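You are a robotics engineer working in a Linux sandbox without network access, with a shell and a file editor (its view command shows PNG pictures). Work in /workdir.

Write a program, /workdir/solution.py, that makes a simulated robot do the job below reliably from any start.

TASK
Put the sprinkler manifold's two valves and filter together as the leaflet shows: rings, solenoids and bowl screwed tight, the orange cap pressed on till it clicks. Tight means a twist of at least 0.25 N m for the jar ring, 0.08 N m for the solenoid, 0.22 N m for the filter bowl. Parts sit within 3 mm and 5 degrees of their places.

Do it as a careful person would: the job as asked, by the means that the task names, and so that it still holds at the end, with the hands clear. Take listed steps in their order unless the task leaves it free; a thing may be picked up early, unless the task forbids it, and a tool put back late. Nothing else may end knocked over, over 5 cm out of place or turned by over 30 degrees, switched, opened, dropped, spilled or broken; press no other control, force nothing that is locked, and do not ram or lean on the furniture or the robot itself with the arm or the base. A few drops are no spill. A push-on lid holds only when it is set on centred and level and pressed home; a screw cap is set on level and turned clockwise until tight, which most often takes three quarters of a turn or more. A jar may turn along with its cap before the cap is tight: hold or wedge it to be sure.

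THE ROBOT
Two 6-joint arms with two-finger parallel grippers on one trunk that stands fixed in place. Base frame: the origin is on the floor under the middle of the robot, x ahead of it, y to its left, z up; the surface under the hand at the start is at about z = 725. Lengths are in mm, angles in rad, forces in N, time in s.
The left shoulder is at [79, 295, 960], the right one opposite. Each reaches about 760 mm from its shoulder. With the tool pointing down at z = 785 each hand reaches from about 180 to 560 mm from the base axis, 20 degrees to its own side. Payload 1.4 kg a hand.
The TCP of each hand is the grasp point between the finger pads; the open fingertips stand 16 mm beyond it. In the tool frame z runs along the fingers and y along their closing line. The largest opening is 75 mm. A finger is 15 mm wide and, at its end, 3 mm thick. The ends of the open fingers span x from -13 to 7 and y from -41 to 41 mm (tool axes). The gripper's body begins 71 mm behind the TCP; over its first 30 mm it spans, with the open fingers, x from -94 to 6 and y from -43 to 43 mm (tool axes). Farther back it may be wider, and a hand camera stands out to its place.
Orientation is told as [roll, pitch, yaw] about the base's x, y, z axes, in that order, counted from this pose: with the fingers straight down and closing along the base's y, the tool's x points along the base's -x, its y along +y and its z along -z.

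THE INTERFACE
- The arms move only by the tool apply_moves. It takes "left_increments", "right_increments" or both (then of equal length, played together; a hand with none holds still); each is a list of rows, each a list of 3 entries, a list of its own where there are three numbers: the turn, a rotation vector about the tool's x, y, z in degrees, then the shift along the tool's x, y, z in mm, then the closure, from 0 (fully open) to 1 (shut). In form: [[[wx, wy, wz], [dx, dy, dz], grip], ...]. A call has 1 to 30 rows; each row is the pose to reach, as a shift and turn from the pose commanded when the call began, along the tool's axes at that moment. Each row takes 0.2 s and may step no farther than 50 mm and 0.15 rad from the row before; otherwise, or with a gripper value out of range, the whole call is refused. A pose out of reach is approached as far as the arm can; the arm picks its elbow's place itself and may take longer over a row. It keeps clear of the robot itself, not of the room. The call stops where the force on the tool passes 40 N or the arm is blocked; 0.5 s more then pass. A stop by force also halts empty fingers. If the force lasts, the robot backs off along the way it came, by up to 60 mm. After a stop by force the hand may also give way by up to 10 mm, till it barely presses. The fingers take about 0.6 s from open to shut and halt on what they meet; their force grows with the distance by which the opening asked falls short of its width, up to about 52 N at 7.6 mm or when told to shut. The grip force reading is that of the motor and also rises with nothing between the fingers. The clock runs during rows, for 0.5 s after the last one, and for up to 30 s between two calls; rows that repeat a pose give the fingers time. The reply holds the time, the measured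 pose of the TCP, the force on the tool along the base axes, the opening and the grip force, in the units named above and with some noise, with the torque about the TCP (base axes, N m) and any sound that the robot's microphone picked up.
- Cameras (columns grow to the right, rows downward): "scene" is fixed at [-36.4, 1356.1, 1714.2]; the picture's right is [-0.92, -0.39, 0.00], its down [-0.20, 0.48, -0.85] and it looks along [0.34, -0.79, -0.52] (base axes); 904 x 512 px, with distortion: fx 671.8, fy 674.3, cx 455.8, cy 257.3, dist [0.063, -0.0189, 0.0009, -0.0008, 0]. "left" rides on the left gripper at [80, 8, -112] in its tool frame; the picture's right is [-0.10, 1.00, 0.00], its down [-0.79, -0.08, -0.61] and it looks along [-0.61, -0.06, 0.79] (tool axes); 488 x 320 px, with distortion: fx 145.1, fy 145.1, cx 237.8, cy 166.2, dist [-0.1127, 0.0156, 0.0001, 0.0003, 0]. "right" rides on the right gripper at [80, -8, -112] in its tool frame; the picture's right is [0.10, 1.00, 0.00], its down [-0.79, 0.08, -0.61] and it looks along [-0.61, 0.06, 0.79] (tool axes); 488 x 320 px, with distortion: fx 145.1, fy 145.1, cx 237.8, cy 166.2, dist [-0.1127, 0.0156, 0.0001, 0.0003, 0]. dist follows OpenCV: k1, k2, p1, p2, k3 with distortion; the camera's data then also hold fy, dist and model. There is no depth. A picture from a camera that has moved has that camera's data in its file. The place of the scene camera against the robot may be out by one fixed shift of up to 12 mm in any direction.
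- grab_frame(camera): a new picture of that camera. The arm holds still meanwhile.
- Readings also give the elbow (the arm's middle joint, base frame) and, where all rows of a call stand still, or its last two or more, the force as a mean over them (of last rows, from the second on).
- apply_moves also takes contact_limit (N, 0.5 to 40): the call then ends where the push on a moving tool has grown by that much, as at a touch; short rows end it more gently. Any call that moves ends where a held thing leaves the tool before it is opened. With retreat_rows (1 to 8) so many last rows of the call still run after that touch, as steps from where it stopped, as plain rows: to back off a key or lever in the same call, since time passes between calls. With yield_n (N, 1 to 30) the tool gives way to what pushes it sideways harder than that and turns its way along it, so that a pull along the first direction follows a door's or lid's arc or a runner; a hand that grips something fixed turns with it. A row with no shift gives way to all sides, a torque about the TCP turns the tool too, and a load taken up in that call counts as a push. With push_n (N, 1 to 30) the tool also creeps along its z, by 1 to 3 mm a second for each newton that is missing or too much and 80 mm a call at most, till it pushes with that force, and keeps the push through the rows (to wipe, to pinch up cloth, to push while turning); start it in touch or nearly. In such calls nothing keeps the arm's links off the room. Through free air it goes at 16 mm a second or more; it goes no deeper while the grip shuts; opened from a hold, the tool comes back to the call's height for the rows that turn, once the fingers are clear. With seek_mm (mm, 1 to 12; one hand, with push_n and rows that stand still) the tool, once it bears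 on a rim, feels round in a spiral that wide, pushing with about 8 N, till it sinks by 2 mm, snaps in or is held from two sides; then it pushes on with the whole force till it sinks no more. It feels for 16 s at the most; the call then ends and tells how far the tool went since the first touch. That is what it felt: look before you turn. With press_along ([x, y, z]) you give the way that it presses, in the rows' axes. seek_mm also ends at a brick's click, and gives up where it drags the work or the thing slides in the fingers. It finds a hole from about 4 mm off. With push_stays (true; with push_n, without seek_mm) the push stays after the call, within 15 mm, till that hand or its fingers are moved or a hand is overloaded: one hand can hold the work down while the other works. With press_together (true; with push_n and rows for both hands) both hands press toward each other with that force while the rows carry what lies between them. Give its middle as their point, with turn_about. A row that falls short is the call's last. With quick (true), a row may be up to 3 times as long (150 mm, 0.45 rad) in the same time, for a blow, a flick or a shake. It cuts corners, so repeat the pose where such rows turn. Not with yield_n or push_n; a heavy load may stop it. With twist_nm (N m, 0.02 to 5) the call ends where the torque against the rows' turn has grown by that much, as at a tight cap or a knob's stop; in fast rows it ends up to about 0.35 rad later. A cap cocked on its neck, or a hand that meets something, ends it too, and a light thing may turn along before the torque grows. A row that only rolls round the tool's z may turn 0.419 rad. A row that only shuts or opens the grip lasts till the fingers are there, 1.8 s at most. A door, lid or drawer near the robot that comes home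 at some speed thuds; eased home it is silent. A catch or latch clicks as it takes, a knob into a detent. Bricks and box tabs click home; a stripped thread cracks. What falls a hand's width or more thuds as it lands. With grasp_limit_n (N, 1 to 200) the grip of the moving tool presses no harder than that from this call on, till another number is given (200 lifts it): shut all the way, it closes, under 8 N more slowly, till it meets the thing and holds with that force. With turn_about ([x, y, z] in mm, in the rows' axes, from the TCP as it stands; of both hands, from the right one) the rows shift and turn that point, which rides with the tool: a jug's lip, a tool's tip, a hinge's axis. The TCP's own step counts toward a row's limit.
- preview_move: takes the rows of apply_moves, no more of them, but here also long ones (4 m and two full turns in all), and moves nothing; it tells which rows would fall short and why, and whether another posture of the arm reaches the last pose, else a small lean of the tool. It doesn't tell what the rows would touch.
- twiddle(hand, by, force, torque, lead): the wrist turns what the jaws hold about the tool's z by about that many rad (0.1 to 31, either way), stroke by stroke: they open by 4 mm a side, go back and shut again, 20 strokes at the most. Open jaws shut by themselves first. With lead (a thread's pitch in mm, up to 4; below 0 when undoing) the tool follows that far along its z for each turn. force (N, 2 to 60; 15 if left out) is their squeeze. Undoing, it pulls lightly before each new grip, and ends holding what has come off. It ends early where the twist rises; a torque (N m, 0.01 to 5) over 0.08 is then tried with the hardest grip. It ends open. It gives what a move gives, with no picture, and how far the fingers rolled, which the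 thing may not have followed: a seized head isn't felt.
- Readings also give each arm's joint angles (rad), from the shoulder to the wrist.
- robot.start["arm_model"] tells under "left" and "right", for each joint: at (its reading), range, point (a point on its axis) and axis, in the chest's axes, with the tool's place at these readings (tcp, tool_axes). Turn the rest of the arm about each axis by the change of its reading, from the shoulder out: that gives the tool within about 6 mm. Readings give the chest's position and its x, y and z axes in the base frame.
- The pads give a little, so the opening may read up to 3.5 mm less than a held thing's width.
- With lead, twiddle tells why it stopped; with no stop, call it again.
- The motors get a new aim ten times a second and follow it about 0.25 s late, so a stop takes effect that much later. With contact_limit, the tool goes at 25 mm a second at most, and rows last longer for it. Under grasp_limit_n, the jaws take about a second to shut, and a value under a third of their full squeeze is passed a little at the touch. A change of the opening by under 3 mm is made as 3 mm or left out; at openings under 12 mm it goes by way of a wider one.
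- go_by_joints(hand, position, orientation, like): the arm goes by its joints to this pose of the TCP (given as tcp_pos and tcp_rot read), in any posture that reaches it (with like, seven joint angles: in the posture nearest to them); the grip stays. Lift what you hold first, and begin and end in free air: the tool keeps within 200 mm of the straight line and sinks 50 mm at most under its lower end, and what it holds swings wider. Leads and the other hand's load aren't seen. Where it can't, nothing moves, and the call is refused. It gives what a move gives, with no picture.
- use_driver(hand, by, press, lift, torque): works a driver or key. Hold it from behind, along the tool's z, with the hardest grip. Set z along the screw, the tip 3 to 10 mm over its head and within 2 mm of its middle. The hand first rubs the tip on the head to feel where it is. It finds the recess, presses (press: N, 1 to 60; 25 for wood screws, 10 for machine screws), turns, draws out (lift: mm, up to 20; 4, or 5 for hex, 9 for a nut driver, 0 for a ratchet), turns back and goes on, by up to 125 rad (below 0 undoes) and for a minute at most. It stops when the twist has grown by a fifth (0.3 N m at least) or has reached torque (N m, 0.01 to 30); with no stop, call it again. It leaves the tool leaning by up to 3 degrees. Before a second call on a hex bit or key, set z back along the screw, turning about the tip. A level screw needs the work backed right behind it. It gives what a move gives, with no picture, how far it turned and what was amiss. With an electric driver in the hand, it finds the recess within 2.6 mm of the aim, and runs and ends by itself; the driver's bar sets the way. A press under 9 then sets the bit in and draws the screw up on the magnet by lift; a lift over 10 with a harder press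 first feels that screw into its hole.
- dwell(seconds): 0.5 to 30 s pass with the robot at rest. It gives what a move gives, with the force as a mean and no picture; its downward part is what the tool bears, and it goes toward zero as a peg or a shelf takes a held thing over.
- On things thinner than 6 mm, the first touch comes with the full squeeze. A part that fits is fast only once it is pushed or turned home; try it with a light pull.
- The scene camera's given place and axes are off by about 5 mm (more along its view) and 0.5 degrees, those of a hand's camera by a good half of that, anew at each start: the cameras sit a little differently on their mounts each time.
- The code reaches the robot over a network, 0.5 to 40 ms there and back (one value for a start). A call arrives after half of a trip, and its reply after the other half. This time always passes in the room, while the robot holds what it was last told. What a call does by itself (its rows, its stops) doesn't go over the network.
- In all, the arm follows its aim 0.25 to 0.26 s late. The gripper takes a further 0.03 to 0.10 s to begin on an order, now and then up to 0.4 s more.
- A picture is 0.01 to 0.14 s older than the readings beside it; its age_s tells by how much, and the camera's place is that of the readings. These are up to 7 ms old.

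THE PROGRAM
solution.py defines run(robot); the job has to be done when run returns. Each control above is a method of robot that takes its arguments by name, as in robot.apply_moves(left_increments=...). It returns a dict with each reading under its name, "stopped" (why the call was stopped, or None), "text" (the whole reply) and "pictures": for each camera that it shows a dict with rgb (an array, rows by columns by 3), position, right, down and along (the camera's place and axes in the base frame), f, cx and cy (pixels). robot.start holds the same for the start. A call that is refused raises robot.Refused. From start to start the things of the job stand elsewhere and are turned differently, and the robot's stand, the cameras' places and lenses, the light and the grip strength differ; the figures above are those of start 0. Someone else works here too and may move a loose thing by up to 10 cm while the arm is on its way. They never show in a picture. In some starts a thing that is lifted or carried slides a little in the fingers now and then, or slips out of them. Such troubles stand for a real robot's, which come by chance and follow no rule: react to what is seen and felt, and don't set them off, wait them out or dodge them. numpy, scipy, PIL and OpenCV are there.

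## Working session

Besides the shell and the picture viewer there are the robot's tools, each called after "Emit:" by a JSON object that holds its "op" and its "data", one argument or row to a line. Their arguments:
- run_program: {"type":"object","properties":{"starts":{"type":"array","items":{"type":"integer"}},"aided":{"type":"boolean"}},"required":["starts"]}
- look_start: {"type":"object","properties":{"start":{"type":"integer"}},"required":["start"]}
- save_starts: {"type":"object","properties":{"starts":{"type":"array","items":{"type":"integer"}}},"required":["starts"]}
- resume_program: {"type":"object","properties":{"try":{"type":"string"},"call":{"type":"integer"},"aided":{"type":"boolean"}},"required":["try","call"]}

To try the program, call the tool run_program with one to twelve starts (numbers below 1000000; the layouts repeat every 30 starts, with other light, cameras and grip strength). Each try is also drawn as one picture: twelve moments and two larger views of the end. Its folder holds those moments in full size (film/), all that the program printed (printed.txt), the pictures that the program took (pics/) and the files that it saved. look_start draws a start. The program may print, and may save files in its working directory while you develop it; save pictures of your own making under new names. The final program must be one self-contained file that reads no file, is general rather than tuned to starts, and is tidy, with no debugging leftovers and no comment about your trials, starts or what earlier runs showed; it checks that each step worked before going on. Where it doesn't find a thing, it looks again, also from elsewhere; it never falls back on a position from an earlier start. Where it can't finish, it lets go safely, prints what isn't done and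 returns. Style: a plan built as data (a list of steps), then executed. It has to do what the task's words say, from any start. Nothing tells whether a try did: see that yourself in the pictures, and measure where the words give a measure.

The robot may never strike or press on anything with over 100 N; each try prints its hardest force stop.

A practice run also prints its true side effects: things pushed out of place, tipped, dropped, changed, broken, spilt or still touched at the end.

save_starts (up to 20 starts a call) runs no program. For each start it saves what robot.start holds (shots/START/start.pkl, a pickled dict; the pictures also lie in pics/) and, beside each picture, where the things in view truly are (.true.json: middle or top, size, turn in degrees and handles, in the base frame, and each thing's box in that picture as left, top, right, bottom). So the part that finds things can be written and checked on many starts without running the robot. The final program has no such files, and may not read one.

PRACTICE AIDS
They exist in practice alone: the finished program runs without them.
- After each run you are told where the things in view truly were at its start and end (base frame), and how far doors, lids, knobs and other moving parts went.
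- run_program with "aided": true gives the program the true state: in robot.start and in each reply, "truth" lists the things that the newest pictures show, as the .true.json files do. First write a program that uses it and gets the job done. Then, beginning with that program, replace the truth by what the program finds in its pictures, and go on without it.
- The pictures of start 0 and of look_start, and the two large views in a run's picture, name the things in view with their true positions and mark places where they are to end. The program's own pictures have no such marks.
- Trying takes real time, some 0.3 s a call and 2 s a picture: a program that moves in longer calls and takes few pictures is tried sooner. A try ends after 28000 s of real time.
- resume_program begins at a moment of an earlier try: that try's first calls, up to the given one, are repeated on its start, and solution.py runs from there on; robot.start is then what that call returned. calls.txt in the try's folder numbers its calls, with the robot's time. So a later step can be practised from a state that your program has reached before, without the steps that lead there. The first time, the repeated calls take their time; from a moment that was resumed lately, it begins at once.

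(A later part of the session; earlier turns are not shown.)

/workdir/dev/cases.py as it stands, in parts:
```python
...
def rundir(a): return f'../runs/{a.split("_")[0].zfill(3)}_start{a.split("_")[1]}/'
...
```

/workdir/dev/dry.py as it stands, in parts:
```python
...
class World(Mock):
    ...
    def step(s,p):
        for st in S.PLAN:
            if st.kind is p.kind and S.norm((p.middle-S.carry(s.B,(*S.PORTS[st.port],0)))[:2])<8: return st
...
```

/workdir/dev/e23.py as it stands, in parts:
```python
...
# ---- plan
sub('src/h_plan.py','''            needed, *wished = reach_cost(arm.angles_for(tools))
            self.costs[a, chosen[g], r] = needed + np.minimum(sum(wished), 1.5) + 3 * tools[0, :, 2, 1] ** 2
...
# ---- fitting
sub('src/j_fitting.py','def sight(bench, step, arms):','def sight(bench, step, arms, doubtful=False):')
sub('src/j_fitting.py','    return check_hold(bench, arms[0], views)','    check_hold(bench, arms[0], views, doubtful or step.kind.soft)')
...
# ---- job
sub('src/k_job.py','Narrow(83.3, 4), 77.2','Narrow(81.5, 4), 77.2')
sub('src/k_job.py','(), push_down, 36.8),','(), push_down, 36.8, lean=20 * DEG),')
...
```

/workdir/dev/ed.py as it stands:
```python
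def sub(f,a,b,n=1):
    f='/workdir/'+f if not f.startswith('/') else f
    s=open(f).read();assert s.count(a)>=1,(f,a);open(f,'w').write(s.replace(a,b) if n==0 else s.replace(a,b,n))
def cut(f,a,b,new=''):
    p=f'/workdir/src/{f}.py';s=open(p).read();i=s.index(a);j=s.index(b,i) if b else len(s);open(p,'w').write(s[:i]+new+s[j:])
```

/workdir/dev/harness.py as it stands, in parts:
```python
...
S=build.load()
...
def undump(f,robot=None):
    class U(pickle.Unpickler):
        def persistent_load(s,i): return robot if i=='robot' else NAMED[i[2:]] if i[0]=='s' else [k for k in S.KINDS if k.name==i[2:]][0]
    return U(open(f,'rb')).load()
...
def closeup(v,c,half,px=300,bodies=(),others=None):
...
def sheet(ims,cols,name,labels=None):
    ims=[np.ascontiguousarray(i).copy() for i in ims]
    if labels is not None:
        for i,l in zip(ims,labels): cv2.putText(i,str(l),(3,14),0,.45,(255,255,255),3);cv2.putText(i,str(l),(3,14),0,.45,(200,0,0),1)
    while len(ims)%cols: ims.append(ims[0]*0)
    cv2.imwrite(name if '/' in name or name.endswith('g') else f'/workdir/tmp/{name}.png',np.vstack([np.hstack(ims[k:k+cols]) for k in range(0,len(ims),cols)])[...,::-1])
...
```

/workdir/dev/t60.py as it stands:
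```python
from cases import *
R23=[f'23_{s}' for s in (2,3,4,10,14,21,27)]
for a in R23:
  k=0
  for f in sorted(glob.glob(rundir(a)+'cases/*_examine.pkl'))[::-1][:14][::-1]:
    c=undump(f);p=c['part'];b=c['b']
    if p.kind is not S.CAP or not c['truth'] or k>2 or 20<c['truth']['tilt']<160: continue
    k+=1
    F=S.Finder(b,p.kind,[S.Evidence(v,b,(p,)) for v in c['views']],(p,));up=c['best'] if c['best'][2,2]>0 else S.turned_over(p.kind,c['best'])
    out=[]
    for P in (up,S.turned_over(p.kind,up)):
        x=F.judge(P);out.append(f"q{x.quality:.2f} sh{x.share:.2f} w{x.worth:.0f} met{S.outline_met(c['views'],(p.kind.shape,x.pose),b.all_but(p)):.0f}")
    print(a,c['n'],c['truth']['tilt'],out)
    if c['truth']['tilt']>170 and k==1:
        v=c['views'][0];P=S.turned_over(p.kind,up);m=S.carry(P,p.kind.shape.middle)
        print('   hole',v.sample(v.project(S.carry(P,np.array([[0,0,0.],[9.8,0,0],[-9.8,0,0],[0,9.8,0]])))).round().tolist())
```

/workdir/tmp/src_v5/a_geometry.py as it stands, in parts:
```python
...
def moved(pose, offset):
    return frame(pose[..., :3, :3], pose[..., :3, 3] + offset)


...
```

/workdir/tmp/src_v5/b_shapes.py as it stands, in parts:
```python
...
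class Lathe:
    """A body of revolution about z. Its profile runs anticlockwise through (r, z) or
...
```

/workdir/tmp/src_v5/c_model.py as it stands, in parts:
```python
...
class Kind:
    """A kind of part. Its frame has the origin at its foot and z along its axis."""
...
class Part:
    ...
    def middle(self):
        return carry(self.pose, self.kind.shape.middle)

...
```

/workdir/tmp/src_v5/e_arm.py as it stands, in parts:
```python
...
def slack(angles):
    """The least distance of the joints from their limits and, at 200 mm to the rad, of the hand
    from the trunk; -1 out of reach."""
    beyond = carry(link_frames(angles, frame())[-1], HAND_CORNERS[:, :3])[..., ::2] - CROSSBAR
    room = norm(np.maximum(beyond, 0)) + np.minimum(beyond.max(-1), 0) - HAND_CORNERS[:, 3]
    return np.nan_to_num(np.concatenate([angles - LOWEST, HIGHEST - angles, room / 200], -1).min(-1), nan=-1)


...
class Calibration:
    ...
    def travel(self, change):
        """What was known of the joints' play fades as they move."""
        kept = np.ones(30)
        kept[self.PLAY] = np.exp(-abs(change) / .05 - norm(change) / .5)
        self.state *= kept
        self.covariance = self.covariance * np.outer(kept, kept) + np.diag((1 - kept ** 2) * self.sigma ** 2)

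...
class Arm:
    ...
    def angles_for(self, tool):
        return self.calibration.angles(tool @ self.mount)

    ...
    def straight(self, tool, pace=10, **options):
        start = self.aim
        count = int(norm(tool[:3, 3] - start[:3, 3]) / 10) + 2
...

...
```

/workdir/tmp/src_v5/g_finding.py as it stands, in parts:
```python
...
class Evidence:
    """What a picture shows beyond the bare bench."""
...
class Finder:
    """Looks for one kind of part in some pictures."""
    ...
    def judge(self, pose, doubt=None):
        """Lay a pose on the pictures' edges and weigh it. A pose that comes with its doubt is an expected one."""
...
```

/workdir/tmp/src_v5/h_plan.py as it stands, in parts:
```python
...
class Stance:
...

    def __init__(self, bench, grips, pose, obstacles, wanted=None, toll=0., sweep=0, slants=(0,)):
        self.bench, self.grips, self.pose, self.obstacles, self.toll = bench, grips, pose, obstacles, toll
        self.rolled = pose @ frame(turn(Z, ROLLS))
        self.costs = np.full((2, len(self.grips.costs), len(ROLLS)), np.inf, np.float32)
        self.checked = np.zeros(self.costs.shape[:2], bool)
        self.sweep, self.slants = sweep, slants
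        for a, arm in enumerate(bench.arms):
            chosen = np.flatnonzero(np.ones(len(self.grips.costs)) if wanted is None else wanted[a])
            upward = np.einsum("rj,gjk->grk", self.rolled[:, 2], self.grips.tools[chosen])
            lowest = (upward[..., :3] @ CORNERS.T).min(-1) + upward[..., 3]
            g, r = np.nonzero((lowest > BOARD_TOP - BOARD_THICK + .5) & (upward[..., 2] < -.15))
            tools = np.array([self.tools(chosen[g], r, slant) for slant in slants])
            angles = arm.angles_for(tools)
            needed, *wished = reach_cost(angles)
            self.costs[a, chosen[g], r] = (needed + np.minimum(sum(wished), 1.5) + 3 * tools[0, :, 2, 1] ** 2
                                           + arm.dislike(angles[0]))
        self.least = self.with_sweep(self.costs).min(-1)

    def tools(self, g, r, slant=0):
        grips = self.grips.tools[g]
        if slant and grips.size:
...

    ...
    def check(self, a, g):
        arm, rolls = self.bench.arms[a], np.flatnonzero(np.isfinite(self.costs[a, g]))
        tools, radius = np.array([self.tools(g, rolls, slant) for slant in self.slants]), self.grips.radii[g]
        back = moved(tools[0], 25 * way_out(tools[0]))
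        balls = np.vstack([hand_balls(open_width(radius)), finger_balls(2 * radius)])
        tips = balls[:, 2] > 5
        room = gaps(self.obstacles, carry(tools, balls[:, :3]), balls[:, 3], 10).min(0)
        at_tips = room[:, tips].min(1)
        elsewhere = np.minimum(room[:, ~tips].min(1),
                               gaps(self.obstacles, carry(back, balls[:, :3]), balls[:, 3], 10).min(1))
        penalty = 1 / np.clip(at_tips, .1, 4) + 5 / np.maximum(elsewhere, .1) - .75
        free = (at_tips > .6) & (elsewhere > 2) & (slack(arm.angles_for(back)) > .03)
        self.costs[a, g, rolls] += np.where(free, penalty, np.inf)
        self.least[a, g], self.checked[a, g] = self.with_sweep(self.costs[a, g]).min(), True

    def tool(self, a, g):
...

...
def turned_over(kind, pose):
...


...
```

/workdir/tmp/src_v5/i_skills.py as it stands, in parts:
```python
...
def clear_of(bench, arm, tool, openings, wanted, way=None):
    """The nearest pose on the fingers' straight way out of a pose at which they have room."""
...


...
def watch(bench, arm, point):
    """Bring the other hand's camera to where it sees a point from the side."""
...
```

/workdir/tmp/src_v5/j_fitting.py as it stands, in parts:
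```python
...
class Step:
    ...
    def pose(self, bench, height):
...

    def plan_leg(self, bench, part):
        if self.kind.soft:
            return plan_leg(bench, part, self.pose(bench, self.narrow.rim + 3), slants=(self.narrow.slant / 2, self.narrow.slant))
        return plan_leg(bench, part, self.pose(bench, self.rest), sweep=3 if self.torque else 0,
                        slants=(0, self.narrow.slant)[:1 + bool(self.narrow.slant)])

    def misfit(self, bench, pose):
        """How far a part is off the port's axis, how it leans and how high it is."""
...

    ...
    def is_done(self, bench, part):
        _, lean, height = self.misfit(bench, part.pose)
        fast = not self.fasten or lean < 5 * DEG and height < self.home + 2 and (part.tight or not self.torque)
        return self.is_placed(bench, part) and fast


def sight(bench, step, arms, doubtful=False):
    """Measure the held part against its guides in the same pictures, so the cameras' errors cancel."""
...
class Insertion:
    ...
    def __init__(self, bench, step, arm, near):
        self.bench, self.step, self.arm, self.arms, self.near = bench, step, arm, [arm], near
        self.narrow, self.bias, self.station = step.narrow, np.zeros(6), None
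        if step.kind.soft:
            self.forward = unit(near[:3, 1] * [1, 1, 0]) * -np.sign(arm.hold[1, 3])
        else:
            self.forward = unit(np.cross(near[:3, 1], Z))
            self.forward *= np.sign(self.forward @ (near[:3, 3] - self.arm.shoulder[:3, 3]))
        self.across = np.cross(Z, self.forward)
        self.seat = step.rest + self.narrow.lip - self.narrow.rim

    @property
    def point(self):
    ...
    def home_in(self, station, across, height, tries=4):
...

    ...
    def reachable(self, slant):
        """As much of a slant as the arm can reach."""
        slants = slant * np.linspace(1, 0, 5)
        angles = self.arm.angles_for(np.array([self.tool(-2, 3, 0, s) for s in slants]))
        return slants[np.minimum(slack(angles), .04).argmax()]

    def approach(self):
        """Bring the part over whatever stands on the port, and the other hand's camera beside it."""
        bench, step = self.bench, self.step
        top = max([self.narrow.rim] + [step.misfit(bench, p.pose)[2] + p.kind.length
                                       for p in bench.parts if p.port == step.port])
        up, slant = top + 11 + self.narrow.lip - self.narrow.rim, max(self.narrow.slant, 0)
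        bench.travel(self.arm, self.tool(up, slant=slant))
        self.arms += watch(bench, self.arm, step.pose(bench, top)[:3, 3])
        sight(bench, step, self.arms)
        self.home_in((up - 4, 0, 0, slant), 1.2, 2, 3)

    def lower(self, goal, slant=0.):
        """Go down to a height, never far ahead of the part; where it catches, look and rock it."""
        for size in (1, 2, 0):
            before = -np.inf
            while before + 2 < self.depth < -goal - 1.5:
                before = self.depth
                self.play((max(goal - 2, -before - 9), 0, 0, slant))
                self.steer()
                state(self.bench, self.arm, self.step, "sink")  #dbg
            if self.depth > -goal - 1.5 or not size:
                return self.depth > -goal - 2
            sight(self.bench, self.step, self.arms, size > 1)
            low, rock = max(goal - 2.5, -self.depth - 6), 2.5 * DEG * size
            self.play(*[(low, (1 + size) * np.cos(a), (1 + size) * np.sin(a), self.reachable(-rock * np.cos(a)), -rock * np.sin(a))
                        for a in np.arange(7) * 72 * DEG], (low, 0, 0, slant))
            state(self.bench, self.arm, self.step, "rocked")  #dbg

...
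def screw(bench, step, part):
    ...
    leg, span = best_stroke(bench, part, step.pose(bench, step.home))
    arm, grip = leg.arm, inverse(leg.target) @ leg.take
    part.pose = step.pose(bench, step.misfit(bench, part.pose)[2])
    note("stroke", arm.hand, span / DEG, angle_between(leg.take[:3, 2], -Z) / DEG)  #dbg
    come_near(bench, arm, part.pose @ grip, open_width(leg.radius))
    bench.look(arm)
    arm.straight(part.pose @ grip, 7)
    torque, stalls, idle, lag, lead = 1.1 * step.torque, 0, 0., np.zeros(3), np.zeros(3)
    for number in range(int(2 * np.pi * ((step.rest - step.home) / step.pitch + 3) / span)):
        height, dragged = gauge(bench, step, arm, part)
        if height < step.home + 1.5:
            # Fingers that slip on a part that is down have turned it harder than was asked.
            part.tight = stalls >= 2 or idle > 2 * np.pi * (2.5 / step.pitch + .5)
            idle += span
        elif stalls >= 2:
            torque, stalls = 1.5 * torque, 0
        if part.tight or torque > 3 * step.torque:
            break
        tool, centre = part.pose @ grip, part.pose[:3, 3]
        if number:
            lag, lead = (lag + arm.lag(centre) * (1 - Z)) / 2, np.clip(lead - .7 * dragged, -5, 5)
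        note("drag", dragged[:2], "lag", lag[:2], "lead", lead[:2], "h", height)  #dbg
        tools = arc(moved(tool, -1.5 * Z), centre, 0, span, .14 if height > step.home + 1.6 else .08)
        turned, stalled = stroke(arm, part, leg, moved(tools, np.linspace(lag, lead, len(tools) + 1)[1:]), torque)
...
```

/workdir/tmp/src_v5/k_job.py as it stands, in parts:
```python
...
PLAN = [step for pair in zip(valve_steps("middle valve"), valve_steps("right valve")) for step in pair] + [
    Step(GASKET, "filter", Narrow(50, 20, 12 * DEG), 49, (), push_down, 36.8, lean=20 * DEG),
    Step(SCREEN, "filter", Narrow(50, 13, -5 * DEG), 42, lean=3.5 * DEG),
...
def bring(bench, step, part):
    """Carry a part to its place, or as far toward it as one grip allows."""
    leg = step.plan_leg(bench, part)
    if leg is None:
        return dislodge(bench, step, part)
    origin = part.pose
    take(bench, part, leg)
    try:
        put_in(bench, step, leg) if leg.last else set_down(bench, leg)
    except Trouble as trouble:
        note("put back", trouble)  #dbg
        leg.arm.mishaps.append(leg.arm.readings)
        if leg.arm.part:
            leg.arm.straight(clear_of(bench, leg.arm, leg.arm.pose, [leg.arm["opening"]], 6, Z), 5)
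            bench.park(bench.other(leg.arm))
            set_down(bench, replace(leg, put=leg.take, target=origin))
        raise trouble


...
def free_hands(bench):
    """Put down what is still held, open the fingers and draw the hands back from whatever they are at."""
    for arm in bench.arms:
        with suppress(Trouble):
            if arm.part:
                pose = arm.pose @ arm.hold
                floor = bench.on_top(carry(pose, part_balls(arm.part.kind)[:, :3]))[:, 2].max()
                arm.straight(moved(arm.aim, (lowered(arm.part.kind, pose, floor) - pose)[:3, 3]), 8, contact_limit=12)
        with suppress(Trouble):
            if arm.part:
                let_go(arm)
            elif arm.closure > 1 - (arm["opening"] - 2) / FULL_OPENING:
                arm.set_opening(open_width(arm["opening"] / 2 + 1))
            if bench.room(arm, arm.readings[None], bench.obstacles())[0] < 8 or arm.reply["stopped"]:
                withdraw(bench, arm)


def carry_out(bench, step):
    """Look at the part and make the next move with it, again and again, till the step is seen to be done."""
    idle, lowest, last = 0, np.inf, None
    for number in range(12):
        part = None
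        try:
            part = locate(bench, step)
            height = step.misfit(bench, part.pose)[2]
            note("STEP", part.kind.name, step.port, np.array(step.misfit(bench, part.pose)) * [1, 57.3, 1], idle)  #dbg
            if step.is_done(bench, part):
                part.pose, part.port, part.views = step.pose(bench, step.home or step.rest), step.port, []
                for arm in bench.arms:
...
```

```bash
cd /workdir; cat src/f_bench.py; cat dev/build.py dev/cases.py
```

```text
# ---------------------------------------------------------------- the bench: looking and getting about

LINK = Lathe([(0, -40, MIRROR), (42, -40), (42, 40), (0, 40)])
UNSEEN = [(Box((-300, 230), (-360, 360), (-12, 95)), frame())]
CAMERA_NOISE = spread(.03 * DEG, .12)


def find_board(pictures):
    """The board's rough pose: a wooden oblong with a dark middle, on green, in the fixed camera."""
    view, cell = View(pictures["scene"]), 4
    xs, ys = np.arange(100, 1100, cell), np.arange(-800, 700, cell)
    pixels = view.project(np.stack(grid(xs, ys, [BOARD_TOP]), 1))
    red, green, blue = np.log(view.sample(pixels) + 10).T
    warmth = np.clip(2 * red - green - blue, -.2, .8) * view.shows(pixels)
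    top = np.dstack([warmth.reshape(len(xs), -1), .5 * np.clip(green, 3.8, 4.8).reshape(len(xs), -1)])
    best = (-np.inf, None)
    for heading in np.arange(-24, 25, 3) * DEG:
        x, y, _ = (np.stack(grid(np.arange(-65, 66), np.arange(-100, 101), [0]), 1) * cell @ turn(Z, heading)).T
        wood = (abs(x) < BOARD_HALF[0]) & (abs(y) < BOARD_HALF[1])
        dark = (abs(x - 35) < 48) & (abs(y) < 122)
        rim = (abs(x + 15) < BOARD_HALF[0] + 15) & (abs(y) < BOARD_HALF[1] + 20) & ~wood
        wood &= ~dark
        pattern = np.stack([wood / wood.sum() - .6 * rim / rim.sum() - .4 * dark / dark.sum(),
                            .4 * wood / wood.sum() - .4 * dark / dark.sum()], 1).reshape(131, 201, 2)
        score = cv2.matchTemplate(top.astype(np.float32), pattern.astype(np.float32), cv2.TM_CCORR)
        i, j = np.unravel_index(score.argmax(), score.shape)
        if score[i, j] > best[0]:
            best = score[i, j], frame(turn(Z, heading), (xs[i + 65], ys[j + 100], BOARD_TOP))
    return best[1]


def likeness(seen, expected):
    ratio = np.log((seen + 12) / (expected + 12))
    light = ratio.mean(-1, keepdims=True)
    return np.exp(-.5 * ((light[..., 0] / .45) ** 2 + (norm(ratio - light) / .18) ** 2))


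def search(score, mean, covariance, rounds, draws, random):
    """The cross-entropy method: draw, keep the best and draw again around them."""
    for _ in range(rounds):
        tries = np.vstack([mean, random.multivariate_normal(mean, covariance, draws, method="eigh")])
        scores = score(tries)
        best = tries[np.argsort(-scores)[:draws // 8]]
        mean, covariance = best[:draws // 16].mean(0), .2 * covariance + .9 * np.cov(best.T)
    return best[0], scores.max()


@cache
def part_balls(kind):
    """Balls along the rims and flanks of a part."""
    balls = []
    for radius, _, low, high in kind.shape.drums:
        z, a = grid(np.linspace(low + 1, high - 1, int((high - low) / 14) + 2),
                    np.linspace(0, 2 * np.pi, int(radius / 2) + 4, endpoint=False))
        balls.append(np.c_[(radius - 1) * np.cos(a), (radius - 1) * np.sin(a), z, 1 + 0 * z])
    return np.vstack(balls)


class Bench:
    """What is known of the board, the manifold, the parts and the two arms."""

    def __init__(self, robot):
        self.robot = robot
        self.arms = [Arm(robot, hand) for hand in SIDES]
        self.board = find_board(robot.start["pictures"])
        self.manifold, self.manifold_doubt = self.board, spread(0, 0)
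        self.parts, self.surveyed = [], False
        self.loosen(.6)
        self.random = np.random.default_rng(0)

    def other(self, arm):
        return self.arms[arm is self.arms[0]]

    def missing(self, kind):
        return kind.count - sum(part.kind is kind for part in self.parts)

    def loosen(self, play):
        """The manifold may have shifted between its cleats, and the board on the table."""
        self.manifold_doubt = self.manifold_doubt + spread((1e-5, 1e-5, play / 150), (play, play, 1e-3))
        for arm in self.arms:
            arm.calibration.loosen(play)

    def fixture(self, *skipped):
        """The board, the manifold and the parts that are fitted to it."""
        return (placed(self.board, BOARD) + placed(self.manifold, MANIFOLD)
                + [p.body for p in self.parts if p.port and p not in skipped])

    def scenery(self, *skipped):
        """The table and the loose parts."""
        skipped += tuple(arm.part for arm in self.arms)
        return placed(self.board, TABLE) + [p.body for p in self.parts if not p.port and p not in skipped]

    def all_but(self, *skipped):
        return self.fixture(*skipped) + self.scenery(*skipped)

    def arm_bodies(self, arm):
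        return arm.bodies(arm.pose) + [(LINK, shift(*p)) for p in arm.link_balls(arm.readings)]

    def obstacles(self, *skipped):
        return self.all_but(*skipped) + placed(self.board, SURROUNDINGS + ([] if self.surveyed else UNSEEN))

    def on_floor(self, points):
        """The places on the board or the table below some points."""
        local = carry(inverse(self.board), points)
        local[..., 2] = np.where((abs(local[..., :2]) < BOARD_HALF).all(-1), 0, -BOARD_THICK)
        return carry(self.board, local)

    def on_top(self, points):
        """The places where things would land if they fell at some points."""
        eye = self.board[:3, 3] + 1e5 * Z
        rays = unit(points - eye)
        return eye + rays * cast(placed(self.board, TABLE) + self.fixture(), eye, rays)[0][:, None]

    # ---- looking

    def look(self, arm):
        """Take a picture with a hand's camera, and find the camera's pose by the fixture."""
        view = View(self.robot.grab_frame(camera=arm.hand)["pictures"][arm.hand])
        expected = view.pose = arm.calibration.camera(arm.readings)
        doubt = arm.calibration.doubt(arm.readings) + CAMERA_NOISE
        others = self.scenery() + [(a.part.body[0], a.pose @ a.hold) for a in self.arms if a.part]
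        view.hands = arm.bodies(arm.pose) + self.arm_bodies(self.other(arm))
        view.balance(self.fixture() + others)
        fits = []
        for more, wanted in ((0, .33), (4, .25), (15, 0)):
            fits.append((*self.fit_camera(arm, view, expected, doubt + spread(more * DEG / 5, more), others), more))
            if max(fit[0] for fit in fits) > wanted:
                break
        share, pose, manifold_motion, before, after, more = max(fits, key=lambda fit: fit[0] - fit[-1] / 300)
        view.trusted = share > .25
        view.pose = pose if view.trusted else expected
        if view.trusted:
            for each in self.arms:
                each.calibration.loosen(more * (share > fits[0][0] + .1))
            # What the picture alone says is what the fit has gained over the prediction.
            stiffness = np.linalg.inv(before[:6, :6])
            noise = np.linalg.inv(np.linalg.inv(after[:6, :6]) - .9999 * stiffness)
            step = untwist(pose @ inverse(expected), expected[:3, 3])
            seen = twist(step + noise @ stiffness @ step, expected[:3, 3]) @ expected
            arm.calibration.learn(arm.readings, seen, noise + CAMERA_NOISE)
            self.shift_manifold(manifold_motion, after[6:, 6:])
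        view.hands[:len(PALM) + 2] = arm.bodies(view.pose @ inverse(arm.mount))
        seen_by(self, arm, view, locals())  #dbg
        return view

    def fit_camera(self, arm, view, expected, doubt, others):
        """Fit the camera and the manifold together: the share of the outline that was found, the
        camera's pose, the manifold's motion, and the doubt about both before and after."""
        view.pose, middle = expected, self.manifold[:3, 3]
        before = np.block([[doubt, np.zeros((6, 6))], [np.zeros((6, 6)), self.manifold_doubt]])
        blur = view.focal[0] * np.sqrt(np.trace(doubt[:3, :3]) + np.trace(doubt[3:, 3:]) / 200 ** 2)
        if blur > 6:
            self.place_roughly(view, doubt, others)
        for reach in (8, 5, 3) if blur > 4 else (5, 3):
            view.hands[:len(PALM) + 2] = arm.bodies(view.pose @ inverse(arm.mount))
            edges = find_edges(view, self.fixture(), others, reach)
            if edges is None:
                return 0, expected, frame(), before, before
            slopes = np.c_[-edges.slopes(view.eye), edges.slopes(middle) * (edges.owners >= len(BOARD))[:, None]]
            prior = np.r_[untwist(expected @ inverse(view.pose), view.eye), np.zeros(6)]
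            x, information, share = fit_edges([edges], slopes, prior, before * 3, reach)
            view.pose = twist(x[:6], view.eye) @ view.pose
        return share, view.pose, twist(x[6:], middle), before, np.linalg.inv(information / 3 + np.linalg.inv(before))

    def shift_manifold(self, motion, doubt):
        self.manifold, self.manifold_doubt = motion @ self.manifold, doubt
        for part in self.parts:
            if part.port:
                part.pose = motion @ part.pose

    def place_roughly(self, view, doubt, others):
        """Bring the camera near its pose by the colours of the board, the manifold and the table."""
        pixels = view.pixels(6)
        rays = view.rays(pixels)
        depth, colours, _ = cast(self.fixture() + others, view.eye, rays)
        free = cast(view.hands, view.eye, rays)[2] < 0
        mask = np.zeros(view.image.shape[:2], np.float32)
        mask[tuple(pixels[free].astype(int).T[::-1])] = 1
        mask = cv2.dilate(mask, np.ones((6, 6)))
        points = view.eye + rays * np.minimum(depth, 1e4)[:, None]
        near = (abs(carry(inverse(self.board), points) + [40, 0, 0]) < [185, 350, 100]).all(1)
        keep = self.random.permutation(np.flatnonzero(free & near & np.isfinite(colours[:, 0])))[:900]
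        soft, stiffness = cv2.GaussianBlur(view.image, None, 1.5), np.linalg.inv(doubt)

        def score(xs):
            pixels = view.project(carry(inverse(twist(xs, view.eye)), points[keep]))
            shown = view.sample(pixels, mask) * view.shows(pixels)
            return (((likeness(view.sample(pixels, soft), colours[keep]) - .5) * shown).sum(1)
                    - .5 * ((xs @ stiffness) * xs).sum(1))
        if len(keep):
            view.pose = twist(search(score, np.zeros(6), doubt * 1.5, 9, 240, self.random)[0], view.eye) @ view.pose

    # ---- getting about

    def room(self, arm, angles, obstacles, opening=None):
        """The least gap between the arm, with what it holds, and the obstacles, for each set of angles."""
        balls = hand_balls(arm["opening"] if opening is None else opening)
        if arm.part:
            load = part_balls(arm.part.kind)
            balls = np.vstack([balls, np.c_[carry(arm.hold, load[:, :3]), load[:, 3]]])
        links = arm.link_balls(angles)
        points = np.concatenate([carry(arm.tool_at(angles), balls[:, :3]), links], 1)
        radii = np.r_[balls[:, 3], np.full(links.shape[1], 40)]
        return np.minimum(gaps(obstacles, points, radii).min(1),
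                          gaps(self.arm_bodies(self.other(arm)), points[:, ::5], radii[::5] + 30).min(1))

    def detours(self, arm, ends):
        """Corners of ways between two poses: first straight over the bench at some height, then at random."""
        outward = unit((ends[:, :3, 3] - arm.shoulder[:3, 3]) * [1, 1, 0])
        start, stop = angles = arm.angles_for(ends)
        for inward, level in product((.25, -.1), (0, 50, 80, 110, 140, 175, 210)):
            rise = np.maximum(BOARD_TOP + level - ends[:, 2, 3], 0)[:, None] * (level > 0)
            yield start, *arm.angles_for(moved(ends, rise * (Z - inward * outward))), stop
        high = np.c_[angles[:, :1], np.tile(arm.angles_for(self.rest_pose(arm))[1:], (2, 1))]
        for _ in range(80):
            lifted = arm.angles_for(moved(ends, self.random.normal((0, 0, 20), 12, (2, 3))))
            lifted = np.where(slack(lifted)[:, None] > .02, lifted, angles)
            far = lifted + self.random.uniform(.1, 1, (2, 1)) * (high - lifted) + self.random.normal(0, .08, (2, 6))
            yield start, lifted[0], *far, lifted[1], stop

    def route(self, arm, tool):
        """Joint readings that lead to a pose, over whatever stands between, and the room at each; or None."""
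        ends, obstacles = np.array([arm.aim, tool]), self.obstacles()
        wanted = np.minimum(self.room(arm, arm.angles_for(ends), obstacles) - 1.5, 14)
        best = (-np.inf, None)
        for number, corners in enumerate(map(np.array, self.detours(arm, ends))):
            if best[0] >= -number / 7 or wanted[1] < -2:
                break
            if slack(corners[1:-1]).min() < min(.02, slack(corners[[0, -1]]).min()) or np.isnan(corners).any():
                continue
            path = np.vstack([np.linspace(a, b, int(norm(b - a) / .035) + 2)[1:] for a, b in zip(corners, corners[1:])])
            away = norm(arm.tool_at(path)[:, None, :3, 3] - ends[:, :3, 3])
            room = self.room(arm, path, obstacles)
            spare = (room - np.minimum((wanted + .15 * away).min(1), 14)).min()
            needed = np.minimum((wanted + .3 * np.maximum(away - 20, 0)).min(1), 4)
            if spare > best[0] and (room > needed).all() and slack(path).min() > min(slack(corners).min(), 0) - .01:
                best = spare, (path, room)
        number > 7 and note("route", number, best[0], wanted)  #dbg
        return best[1]

    def travel(self, arm, tool, make_way=True):
        if arm.adrift:
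            with suppress(self.robot.Refused):
                arm.go_by_joints(arm.command)
        way, other = self.route(arm, tool), self.other(arm)
        if way is None and make_way and not other.part:
            self.park(other, False)
            way = self.route(arm, tool)
        if way is None:
            arm.mishaps.append(arm.angles_for(tool))
            raise Trouble("no clear way for the arm")
        path, room = way
        if not arm.follow(path, np.clip(1.3 * minimum_filter1d(room, 5), 7, 28 if arm.part else 39)):
            raise Trouble("the arm was stopped on its way")
        arm.adrift = norm(arm.command[:3, 3] - arm.reading[:3, 3]) > 5

    def rest_pose(self, arm):
        return tool_pose(arm.shoulder[:3, 3] + (240, 110 * arm.side, -20), 25 * DEG * arm.side)

    def park(self, arm, make_way=True):
        if norm(arm.pose[:3, 3] - self.rest_pose(arm)[:3, 3]) > 40:
            self.travel(arm, self.rest_pose(arm), make_way)

    def viewpoints(self, arm, target, distance=150, elevation=55 * DEG, aside=0.):
        """Tool poses that show a point, with their costs, the nearest to the wish first."""
        offset = target - arm.shoulder[:3, 3]
        swing, tilt, below, far = grid(np.arange(-60, 61, 15) * DEG, np.arange(-20, 51, 10) * DEG,
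                                       np.array([4, 12, 22]) * DEG, distance * np.array([1, 1.2, 1.45, 1.75, 2.1]))
        heading = np.arctan2(offset[1], offset[0]) + swing
        tools = tool_pose(np.zeros(3), heading, tilt)
        sight = tool_pose(np.zeros(3), heading, tilt + below)[:, :3, 2]
        tools[:, :3, 3] = target - far[:, None] * sight - (tools @ arm.mount)[:, :3, 3]
        angles = arm.angles_for(tools)
        cost = (3 * np.log(far / distance) + 2 * abs(np.pi / 2 - tilt - below - elevation)
                + abs(swing - aside) + abs(below - 12 * DEG) + arm.dislike(angles))
        order = np.argsort(cost)
        order = order[slack(angles[order]) > .1]
        obstacles = self.obstacles()
        for first in range(0, len(order), 25):
            some = order[first:first + 25]
            for i in some[self.room(arm, angles[some], obstacles) > 18]:
                yield cost[i], tools[i]

    def look_at(self, arm, target, **wish):
        for _, tool in self.viewpoints(arm, target, **wish):
            self.travel(arm, tool)
            return self.look(arm)
        raise Trouble("no place to look from")

    def look_closely(self, target):
        """Two pictures of a place, from different sides."""
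        arm = self.arms[int(carry(inverse(self.board), target)[1] < 10)]
        self.park(self.other(arm))
        first = np.sign(target[1] - (arm.pose @ arm.mount)[1, 3]) * 35 * DEG
        return [self.look_at(arm, target, distance=125, elevation=50 * DEG, aside=aside) for aside in (first, -first)]

    def survey(self):
        """Pictures of the whole working area. The first survey also calibrates the hands; later
        ones look from other places."""
        stations = np.array([(-60, 60, 0), (-130, 20, -30), (40, 130, 25), (-170, 160, 25), (-110, 270, -20),
                             (60, 280, -30), (50, 260, 30)])
        views = []
        for arm in self.arms:
            self.park(self.other(arm))
            own = []
            for x, y, aside in stations + self.surveyed * self.random.uniform(-1, 1, stations.shape) * (40, 30, 20):
                target = carry(self.board, (x, y * arm.side, 0))
                own.append(self.look_at(arm, target, distance=220, aside=aside * DEG * arm.side))
            if not self.surveyed:
                arm.find_fingers(own[:4])
            views += [view for view in own if view.trusted]
        return views
"""python build.py  -> writes solution.py (final, debug lines stripped) ; load() -> module with debug lines"""
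import glob,sys,types,re
def source(debug):
    parts=[open(f).read() for f in sorted(glob.glob('/workdir/src/[a-z]_*.py'))]
    s='\n\n'.join(parts)
    return s if debug else ''.join(l for l in s.splitlines(True) if not l.rstrip().endswith('#dbg'))
def load():
    m=types.ModuleType('sol');sys.modules['sol']=m
    m.note=lambda *a:None;m.seen_by=lambda *a:None;m.mark=lambda *a:None;m.state=lambda *a:None;m.sounds=lambda *a:None;m.found=lambda *a:None;m.troubled=lambda *a:None
    for f in sorted(glob.glob('/workdir/src/[a-z]_*.py')): exec(compile(open(f).read(),f,'exec'),m.__dict__)
    return m
if __name__=='__main__': open('/workdir/solution.py','w').write(source(False))
from harness import *
import glob
def rundir(a): return f'../runs/{a.split("_")[0].zfill(3)}_start{a.split("_")[1]}/'
_logs={}
def log(a):
    if a not in _logs: _logs[a]=undump(rundir(a)+'end.pkl')['log']
    return _logs[a]
def world(a,c):
    """true base frame -> bench frame, using the diaphragms in their ports where there are any"""
    b,n,g=c['b'],c['n'],c['g'];W=b.board@S.inverse(S.shift(g[0]+8,g[1]+212,737))
    for l in reversed([l for l in log(a) if l['n']<=n and l.get('truth')][-6:]):
        D=sorted([t['centre'] for t in l['truth'] if t['name']=='diaphragm' and abs(t['centre'][2]-786)<1.5 and t['tilt']<3],key=lambda p:-p[1])
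        if len(D)==2 and c['step']>=2:
            D=np.array(D);h=np.arctan2(-(D[0,0]-D[1,0]),D[0,1]-D[1,1])*(abs(D[0,0]-D[1,0])>1.5)
            return b.manifold@S.inverse(S.frame(S.turn(S.Z,h),np.r_[D.mean(0)[:2],737])@S.shift(-40,43,0))
    return W
def truths(a,c,kind):
    W=world(a,c);T=[l for l in log(a) if l['n']<=c['n'] and l.get('truth')][-1]['truth']
    out=[]
    for t in T:
        if KIND.get(t['name']) is kind and 'centre' in t:
            out.append(dict(t,at=S.carry(W,t['centre'])))
    return out
def each(runs,what):
    for a in runs:
        for f in sorted(glob.glob(rundir(a)+f'cases/*_{what}.pkl')):
            c=undump(f);p=c['part'];T=truths(a,c,p.kind);c['run']=a
            mid=S.carry(c['best'],p.kind.shape.middle+S.Z*4*(p.kind is S.SOLENOID))
            c['t']=min(T,key=lambda t:S.norm(t['at']-mid)) if T else None
            yield c
def centre(kind,pose): return S.carry(pose,kind.shape.middle+S.Z*4*(kind is S.SOLENOID))
def tilt(pose): return np.degrees(S.angle_between(pose[:3,2],S.Z))
R21=[f'21_{s}' for s in (0,2,3,4,7,8,11,20)]
```

```bash
cd /workdir/dev; cat > /tmp/p.py <<'E'
from ed import *
# D
sub('src/k_job.py','lean=20 * DEG','lean=16 * DEG')
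sub('src/k_job.py','for number in range(12):','for number in range(20):')
sub('src/k_job.py','''            leg.arm.straight(clear_of(bench, leg.arm, leg.arm.pose, [leg.arm["opening"]], 6, Z), 5)
''','''            with suppress(Trouble):
                leg.arm.straight(clear_of(bench, leg.arm, leg.arm.pose, [leg.arm["opening"]], 6, Z), 5)
''')
sub('src/h_plan.py','sweep=0, slants=(0,)):','sweep=0, slants=(0,), rise=22):')
sub('src/h_plan.py','self.sweep, self.slants = sweep, slants','self.sweep, self.slants, self.rise = sweep, slants, rise')
sub('src/h_plan.py','''        free = (at_tips > .6) & (elsewhere > 2) & (slack(arm.angles_for(back)) > .03)
''','''        spare = slack(arm.angles_for(np.array([back, moved(tools[0], self.rise * Z)]))).min(0)
        free = (at_tips > .6) & (elsewhere > 2) & (spare > .03)
''')
sub('src/j_fitting.py','''    def plan_leg(self, bench, part):
        if self.kind.soft:
            return plan_leg(bench, part, self.pose(bench, self.narrow.rim + 3), slants=(self.narrow.slant / 2, self.narrow.slant))
        return plan_leg(bench, part, self.pose(bench, self.rest), sweep=3 if self.torque else 0,
                        slants=(0, self.narrow.slant)[:1 + bool(self.narrow.slant)])
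''','''    def top(self, bench):
        """The height of whatever stands on the port."""
        return max([self.narrow.rim] + [self.misfit(bench, part.pose)[2] + part.kind.length
                                        for part in bench.parts if part.port == self.port])

    def plan_leg(self, bench, part):
        rim, slant = self.narrow.rim, self.narrow.slant
        if self.kind.soft:
            return plan_leg(bench, part, self.pose(bench, rim + 3), slants=(slant / 2, slant))
        return plan_leg(bench, part, self.pose(bench, self.rest), sweep=3 if self.torque else 0,
                        slants=(0, slant)[:1 + bool(slant)], rise=self.top(bench) + 11 - self.rest)
''')
sub('src/j_fitting.py','''        self.seat = step.rest + self.narrow.lip - self.narrow.rim
''','''        self.seat = step.rest + self.narrow.lip - self.narrow.rim
        self.above = step.top(bench) + 11 + self.narrow.lip - self.narrow.rim
''')
sub('src/j_fitting.py','''        angles = self.arm.angles_for(np.array([self.tool(-2, 3, 0, s) for s in slants]))
        return slants[np.minimum(slack(angles), .04).argmax()]
''','''        angles = self.arm.angles_for(np.array([(self.tool(-2, 3, 0, s), self.tool(self.above, 0, 0, s)) for s in slants]))
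        return slants[np.minimum(slack(angles).min(1), .04).argmax()]
''')
cut('j_fitting','        bench, step = self.bench, self.step\n        top = max(','    def lower(','''        bench, step, slant = self.bench, self.step, self.reachable(max(self.narrow.slant, 0))
        bench.travel(self.arm, self.tool(self.above, slant=slant))
        self.arms += watch(bench, self.arm, step.pose(bench, step.top(bench))[:3, 3])
        sight(bench, step, self.arms)
        self.home_in((self.above - 4, 0, 0, slant), 1.2, 2, 3)

''')
# E
sub('src/j_fitting.py','height < self.home + 2 and (part.tight or not self.torque)','height < self.home + 2 + part.tight and (part.tight or not self.torque)')
sub('src/j_fitting.py','/ step.pitch + 3) / span)','/ step.pitch + 5) / span)')
sub('src/j_fitting.py','''        if height < step.home + 1.5:
            # Fingers that slip on a part that is down have turned it harder than was asked.
            part.tight = stalls >= 2 or idle > 2 * np.pi * (2.5 / step.pitch + .5)
            idle += span
        elif stalls >= 2:
''','''        idle += span * (height < step.home + 1.5)
        if height < step.home + 3:
            # Fingers that slip on a part that is down have turned it harder than was asked.
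            part.tight = stalls >= 2 or idle > 2 * np.pi * (2.5 / step.pitch + 2)
        elif stalls >= 2:
''')
E
python /tmp/p.py; python t60.py; cat harness.py | head -60
```

```text
23_2 1071 0 ['q0.78 sh0.46 w540 met-1', 'q0.51 sh0.32 w183 met-16']
23_2 1105 0 ['q0.75 sh0.47 w41 met1', 'q0.72 sh0.34 w20 met-4']
23_3 1080 180 ['q0.64 sh0.52 w582 met7', 'q0.75 sh0.47 w540 met-0']
   hole [[99.0, 38.0, 6.0], [189.0, 103.0, 43.0], [186.0, 100.0, 36.0], [208.0, 107.0, 31.0]]
23_3 1161 180 ['q0.65 sh0.50 w541 met5', 'q0.75 sh0.44 w482 met-3']
23_3 1243 180 ['q0.63 sh0.49 w485 met5', 'q0.76 sh0.44 w455 met-3']
23_4 1151 0 ['q0.77 sh0.50 w627 met5', 'q0.49 sh0.35 w207 met-9']
23_4 1183 0 ['q0.76 sh0.40 w33 met-1', 'q0.71 sh0.29 w16 met-6']
23_10 1115 180 ['q0.68 sh0.53 w606 met9', 'q0.76 sh0.49 w578 met3']
   hole [[109.0, 45.0, 8.0], [198.0, 105.0, 46.0], [199.0, 105.0, 40.0], [217.0, 112.0, 40.0]]
23_10 1198 168 ['q0.65 sh0.52 w600 met8', 'q0.74 sh0.47 w538 met1']
23_10 1277 169 ['q0.63 sh0.54 w618 met9', 'q0.70 sh0.48 w542 met3']
23_14 1141 180 ['q0.62 sh0.54 w596 met8', 'q0.73 sh0.48 w561 met2']
   hole [[85.0, 35.0, 6.0], [180.0, 96.0, 44.0], [179.0, 87.0, 29.0], [201.0, 101.0, 35.0]]
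23_14 1220 180 ['q0.59 sh0.53 w539 met9', 'q0.72 sh0.47 w507 met1']
23_14 1294 180 ['q0.39 sh0.33 w5 met-5', 'q0.40 sh0.37 w7 met-4']
23_21 1151 0 ['q0.81 sh0.47 w559 met1', 'q0.61 sh0.33 w205 met-13']
23_21 1192 0 ['q0.71 sh0.46 w42 met1', 'q0.61 sh0.33 w17 met-4']
23_27 1039 0 ['q0.79 sh0.44 w512 met0', 'q0.52 sh0.30 w168 met-14']
23_27 1074 0 ['q0.82 sh0.44 w39 met-0', 'q0.77 sh0.31 w19 met-5']
import sys,os,time,pickle,traceback,io,json
os.environ.setdefault('OMP_NUM_THREADS','1')
import numpy as np,cv2
import build
np.set_printoptions(precision=2,suppress=True,linewidth=220)
S=build.load()
class Logged:
    """wraps the robot: counts calls, keeps readings and truth"""
    def __init__(s,robot,n=0):
        s.r=robot;s.start=robot.start;s.Refused=robot.Refused;s.n=n;s.log=[];s.truth=robot.start.get('truth');s.wall=0
    def __getattr__(s,name):
        if name.startswith('__'): raise AttributeError(name)
        f=getattr(s.r,name)
        def call(**k):
            s.n+=1;t=time.time();r=f(**k);s.wall+=time.time()-t
            if r.get('truth'): s.truth=r['truth']
            s.log.append(dict({a:b for a,b in r.items() if a!='pictures'},n=s.n,call=name,args=k));s.lastpic=r.get('pictures') or getattr(s,'lastpic',None)
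            return r
        return call
class P(pickle.Pickler):
    def persistent_id(s,o):
        if isinstance(o,Logged): return 'robot'
        if isinstance(o,S.Kind): return 'k:'+o.name
        if isinstance(o,(S.Lathe,S.Box)) and id(o) in SHAPES: return 's:'+SHAPES[id(o)]
    def reducer_override(s,o):
        if isinstance(o,S.View):
            d=dict(o.__dict__,colours=None);d['image']=cv2.imencode('.png',np.clip(o.image*.8+.5,0,255).astype(np.uint8))[1]
            return mkview,(d,)
        return NotImplemented
def mkview(d):
    v=S.View.__new__(S.View);v.__dict__.update(d);v.image=cv2.imdecode(d['image'],-1).astype(np.float32)/.8;return v
def named():
    d={'k'+k.name:k.shape for k in S.KINDS};d['link']=S.LINK
    d.update({f'f{i}':x for i,x in enumerate(S.FINGER_SHAPES)});d.update({f'p{i}':x[0] for i,x in enumerate(S.PALM)});return d
NAMED=named();SHAPES={id(v):k for k,v in NAMED.items()}
def dump(o,f): P(open(f,'wb')).dump(o)
def undump(f,robot=None):
    class U(pickle.Unpickler):
        def persistent_load(s,i): return robot if i=='robot' else NAMED[i[2:]] if i[0]=='s' else [k for k in S.KINDS if k.name==i[2:]][0]
    return U(open(f,'rb')).load()
def gam(im,g=.7): return (255*(np.clip(im,0,255)/255.)**g).astype(np.uint8)
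def closeup(v,c,half,px=300,bodies=(),others=None):
    o=v.eye;z=S.unit(np.array(c)-o);x=S.unit(np.cross(z,S.Z+1e-3));y=np.cross(z,x);d=S.norm(c-o)
    g=(np.arange(px)-px/2+.5)*half*2/px;Xs=c+g[None,:,None]*x+g[:,None,None]*y
    im=gam(cv2.remap(v.image,v.project(Xs).astype(np.float32),None,cv2.INTER_CUBIC))
    for k,(sh,M) in enumerate(bodies):
        Pn=S.carry(M,sh.outline(S.carry(S.inverse(M),o))[0]);vis=S.cast(list(bodies),o,S.unit(Pn-o))[0]>S.norm(Pn-o)-1
        q=Pn[vis]-o;u=np.c_[q@x,q@y]/(q@z)[:,None]*d*px/2/half+px/2-.5
        for a in u[(abs(u)<2000).all(1)]: cv2.circle(im,tuple(np.round(a*16).astype(int)),10,[(0,255,0),(255,0,255),(0,255,255)][min(k,2)],-1,cv2.LINE_AA,4)
    return im
def overlay(v,bodies,s=2):
    im=cv2.resize(gam(v.image),None,fx=s,fy=s,interpolation=cv2.INTER_CUBIC)
    for sh,M in bodies:
        Pn=S.carry(M,sh.outline(S.carry(S.inverse(M),v.eye))[0]);vis=S.cast(list(bodies),v.eye,S.unit(Pn-v.eye))[0]>S.norm(Pn-v.eye)-1
        u=v.project(Pn[vis])
        for a in u[v.shows(u)]: cv2.circle(im,tuple(np.round(((a+.5)*s-.5)*16).astype(int)),9,(0,255,0),-1,cv2.LINE_AA,4)
    return np.ascontiguousarray(im[::-1,::-1])
def sheet(ims,cols,name,labels=None):
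    ims=[np.ascontiguousarray(i).copy() for i in ims]
    if labels is not None:Traceback (most recent call last):
  File "/tmp/p.py", line 1, in <module>
    from ed import *
ModuleNotFoundError: No module named 'ed'
```

```bash
cd /workdir/dev; python - < /tmp/p.py; cat > t61.py <<'E'
from cases import *
C=[]
for a in [f'23_{s}' for s in (2,3,4,10,14,21,27)]:
  k=0
  for f in sorted(glob.glob(rundir(a)+'cases/*_examine.pkl'))[::-1][:14][::-1]:
    c=undump(f);p=c['part']
    if p.kind is not S.CAP or not c['truth'] or k>1 or 20<c['truth']['tilt']<160 or p.middle[2]>800: continue
    k+=1;c['a']=a;C.append(c)
ims=[]
for c in C:
  if c['truth']['tilt']>160 and len(ims)<8:
    up=c['best'] if c['best'][2,2]>0 else S.turned_over(S.CAP,c['best']);dn=S.turned_over(S.CAP,up)
    v=c['views'][0];ims+=[closeup(v,c['part'].middle,22),closeup(v,c['part'].middle,22,bodies=[(S.CAP.shape,dn)])]
sheet(ims,4,'../tmp/a.jpg')
for r,depth,rust in [(7.8,12,(125,52,8)),(7.8,12,(100,40,6)),(8.3,12,(100,40,6)),(8.8,12,(100,40,6)),(9.3,12,(100,40,6))]:
  K=S.Kind('cap',1,S.Lathe([(0,depth,rust),(r,depth),(r,0,S.ORANGE),(11.8,0),(11.8,15),(0,15)],32),((11.8,0,15),),35);print(r,depth,rust)
  for c in C:
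    p=c['part'];b=c['b']
    if 'E' not in c: c['E']=[S.Evidence(v,b,(p,)) for v in c['views']]
    F=S.Finder(b,K,c['E'],(p,));up=c['best'] if c['best'][2,2]>0 else S.turned_over(K,c['best'])
    X=[F.judge(P) for P in (up,S.turned_over(K,up))]
    print('  ',c['a'],c['truth']['tilt'],[f"q{x.quality:.2f} sh{x.share:.2f} w{x.worth:.0f}" for x in X])
E
python t61.py
```

```text
7.8 12 (125, 52, 8)
   23_2 0 ['q0.78 sh0.46 w540', 'q0.51 sh0.32 w183']
   23_3 180 ['q0.64 sh0.52 w582', 'q0.75 sh0.47 w540']
   23_3 180 ['q0.65 sh0.50 w541', 'q0.75 sh0.44 w482']
   23_4 0 ['q0.77 sh0.50 w627', 'q0.49 sh0.35 w207']
   23_10 180 ['q0.68 sh0.53 w606', 'q0.76 sh0.49 w578']
   23_10 168 ['q0.65 sh0.52 w600', 'q0.74 sh0.47 w538']
   23_14 180 ['q0.62 sh0.54 w596', 'q0.73 sh0.48 w561']
   23_14 180 ['q0.59 sh0.53 w539', 'q0.72 sh0.47 w507']
   23_21 0 ['q0.81 sh0.47 w559', 'q0.61 sh0.33 w205']
   23_27 0 ['q0.79 sh0.44 w512', 'q0.52 sh0.30 w168']
7.8 12 (100, 40, 6)
   23_2 0 ['q0.78 sh0.46 w540', 'q0.42 sh0.32 w156']
   23_3 180 ['q0.64 sh0.52 w585', 'q0.75 sh0.46 w519']
   23_3 180 ['q0.65 sh0.50 w543', 'q0.74 sh0.44 w467']
   23_4 0 ['q0.77 sh0.50 w628', 'q0.39 sh0.35 w171']
   23_10 180 ['q0.68 sh0.53 w612', 'q0.74 sh0.49 w557']
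   23_10 168 ['q0.66 sh0.52 w606', 'q0.73 sh0.47 w518']
   23_14 180 ['q0.61 sh0.54 w593', 'q0.74 sh0.48 w555']
   23_14 180 ['q0.58 sh0.53 w536', 'q0.73 sh0.46 w502']
   23_21 0 ['q0.81 sh0.47 w559', 'q0.47 sh0.33 w167']
   23_27 0 ['q0.79 sh0.44 w512', 'q0.43 sh0.30 w143']
8.3 12 (100, 40, 6)
   23_2 0 ['q0.78 sh0.46 w540', 'q0.41 sh0.31 w146']
   23_3 180 ['q0.64 sh0.52 w585', 'q0.74 sh0.46 w517']
   23_3 180 ['q0.65 sh0.50 w543', 'q0.74 sh0.44 w472']
   23_4 0 ['q0.77 sh0.50 w628', 'q0.38 sh0.34 w161']
   23_10 180 ['q0.68 sh0.53 w612', 'q0.75 sh0.49 w555']
   23_10 168 ['q0.66 sh0.52 w606', 'q0.74 sh0.48 w540']
   23_14 180 ['q0.61 sh0.54 w593', 'q0.73 sh0.48 w550']
   23_14 180 ['q0.58 sh0.53 w536', 'q0.72 sh0.47 w510']
   23_21 0 ['q0.81 sh0.47 w559', 'q0.46 sh0.32 w157']
   23_27 0 ['q0.79 sh0.44 w512', 'q0.42 sh0.29 w134']
8.8 12 (100, 40, 6)
   23_2 0 ['q0.78 sh0.46 w540', 'q0.33 sh0.30 w118']
   23_3 180 ['q0.64 sh0.52 w585', 'q0.71 sh0.44 w445']
   23_3 180 ['q0.65 sh0.50 w543', 'q0.70 sh0.42 w405']
   23_4 0 ['q0.77 sh0.50 w628', 'q0.29 sh0.33 w126']
   23_10 180 ['q0.68 sh0.53 w612', 'q0.70 sh0.46 w478']
   23_10 168 ['q0.66 sh0.52 w606', 'q0.70 sh0.45 w470']
   23_14 180 ['q0.61 sh0.54 w593', 'q0.70 sh0.45 w470']
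   23_14 180 ['q0.58 sh0.53 w536', 'q0.69 sh0.44 w433']
   23_21 0 ['q0.81 sh0.47 w559', 'q0.38 sh0.31 w127']
   23_27 0 ['q0.79 sh0.44 w512', 'q0.33 sh0.29 w109']
9.3 12 (100, 40, 6)
   23_2 0 ['q0.78 sh0.46 w540', 'q0.29 sh0.30 w101']
   23_3 180 ['q0.64 sh0.52 w585', 'q0.68 sh0.41 w381']
   23_3 180 ['q0.65 sh0.50 w543', 'q0.67 sh0.39 w344']
   23_4 0 ['q0.77 sh0.50 w628', 'q0.25 sh0.32 w109']
   23_10 180 ['q0.68 sh0.53 w612', 'q0.67 sh0.44 w403']
   23_10 168 ['q0.66 sh0.52 w606', 'q0.67 sh0.42 w395']
   23_14 180 ['q0.61 sh0.54 w593', 'q0.68 sh0.42 w388']
   23_14 180 ['q0.58 sh0.53 w536', 'q0.66 sh0.41 w361']
   23_21 0 ['q0.81 sh0.47 w559', 'q0.34 sh0.30 w114']
   23_27 0 ['q0.79 sh0.44 w512', 'q0.29 sh0.28 w94']
```

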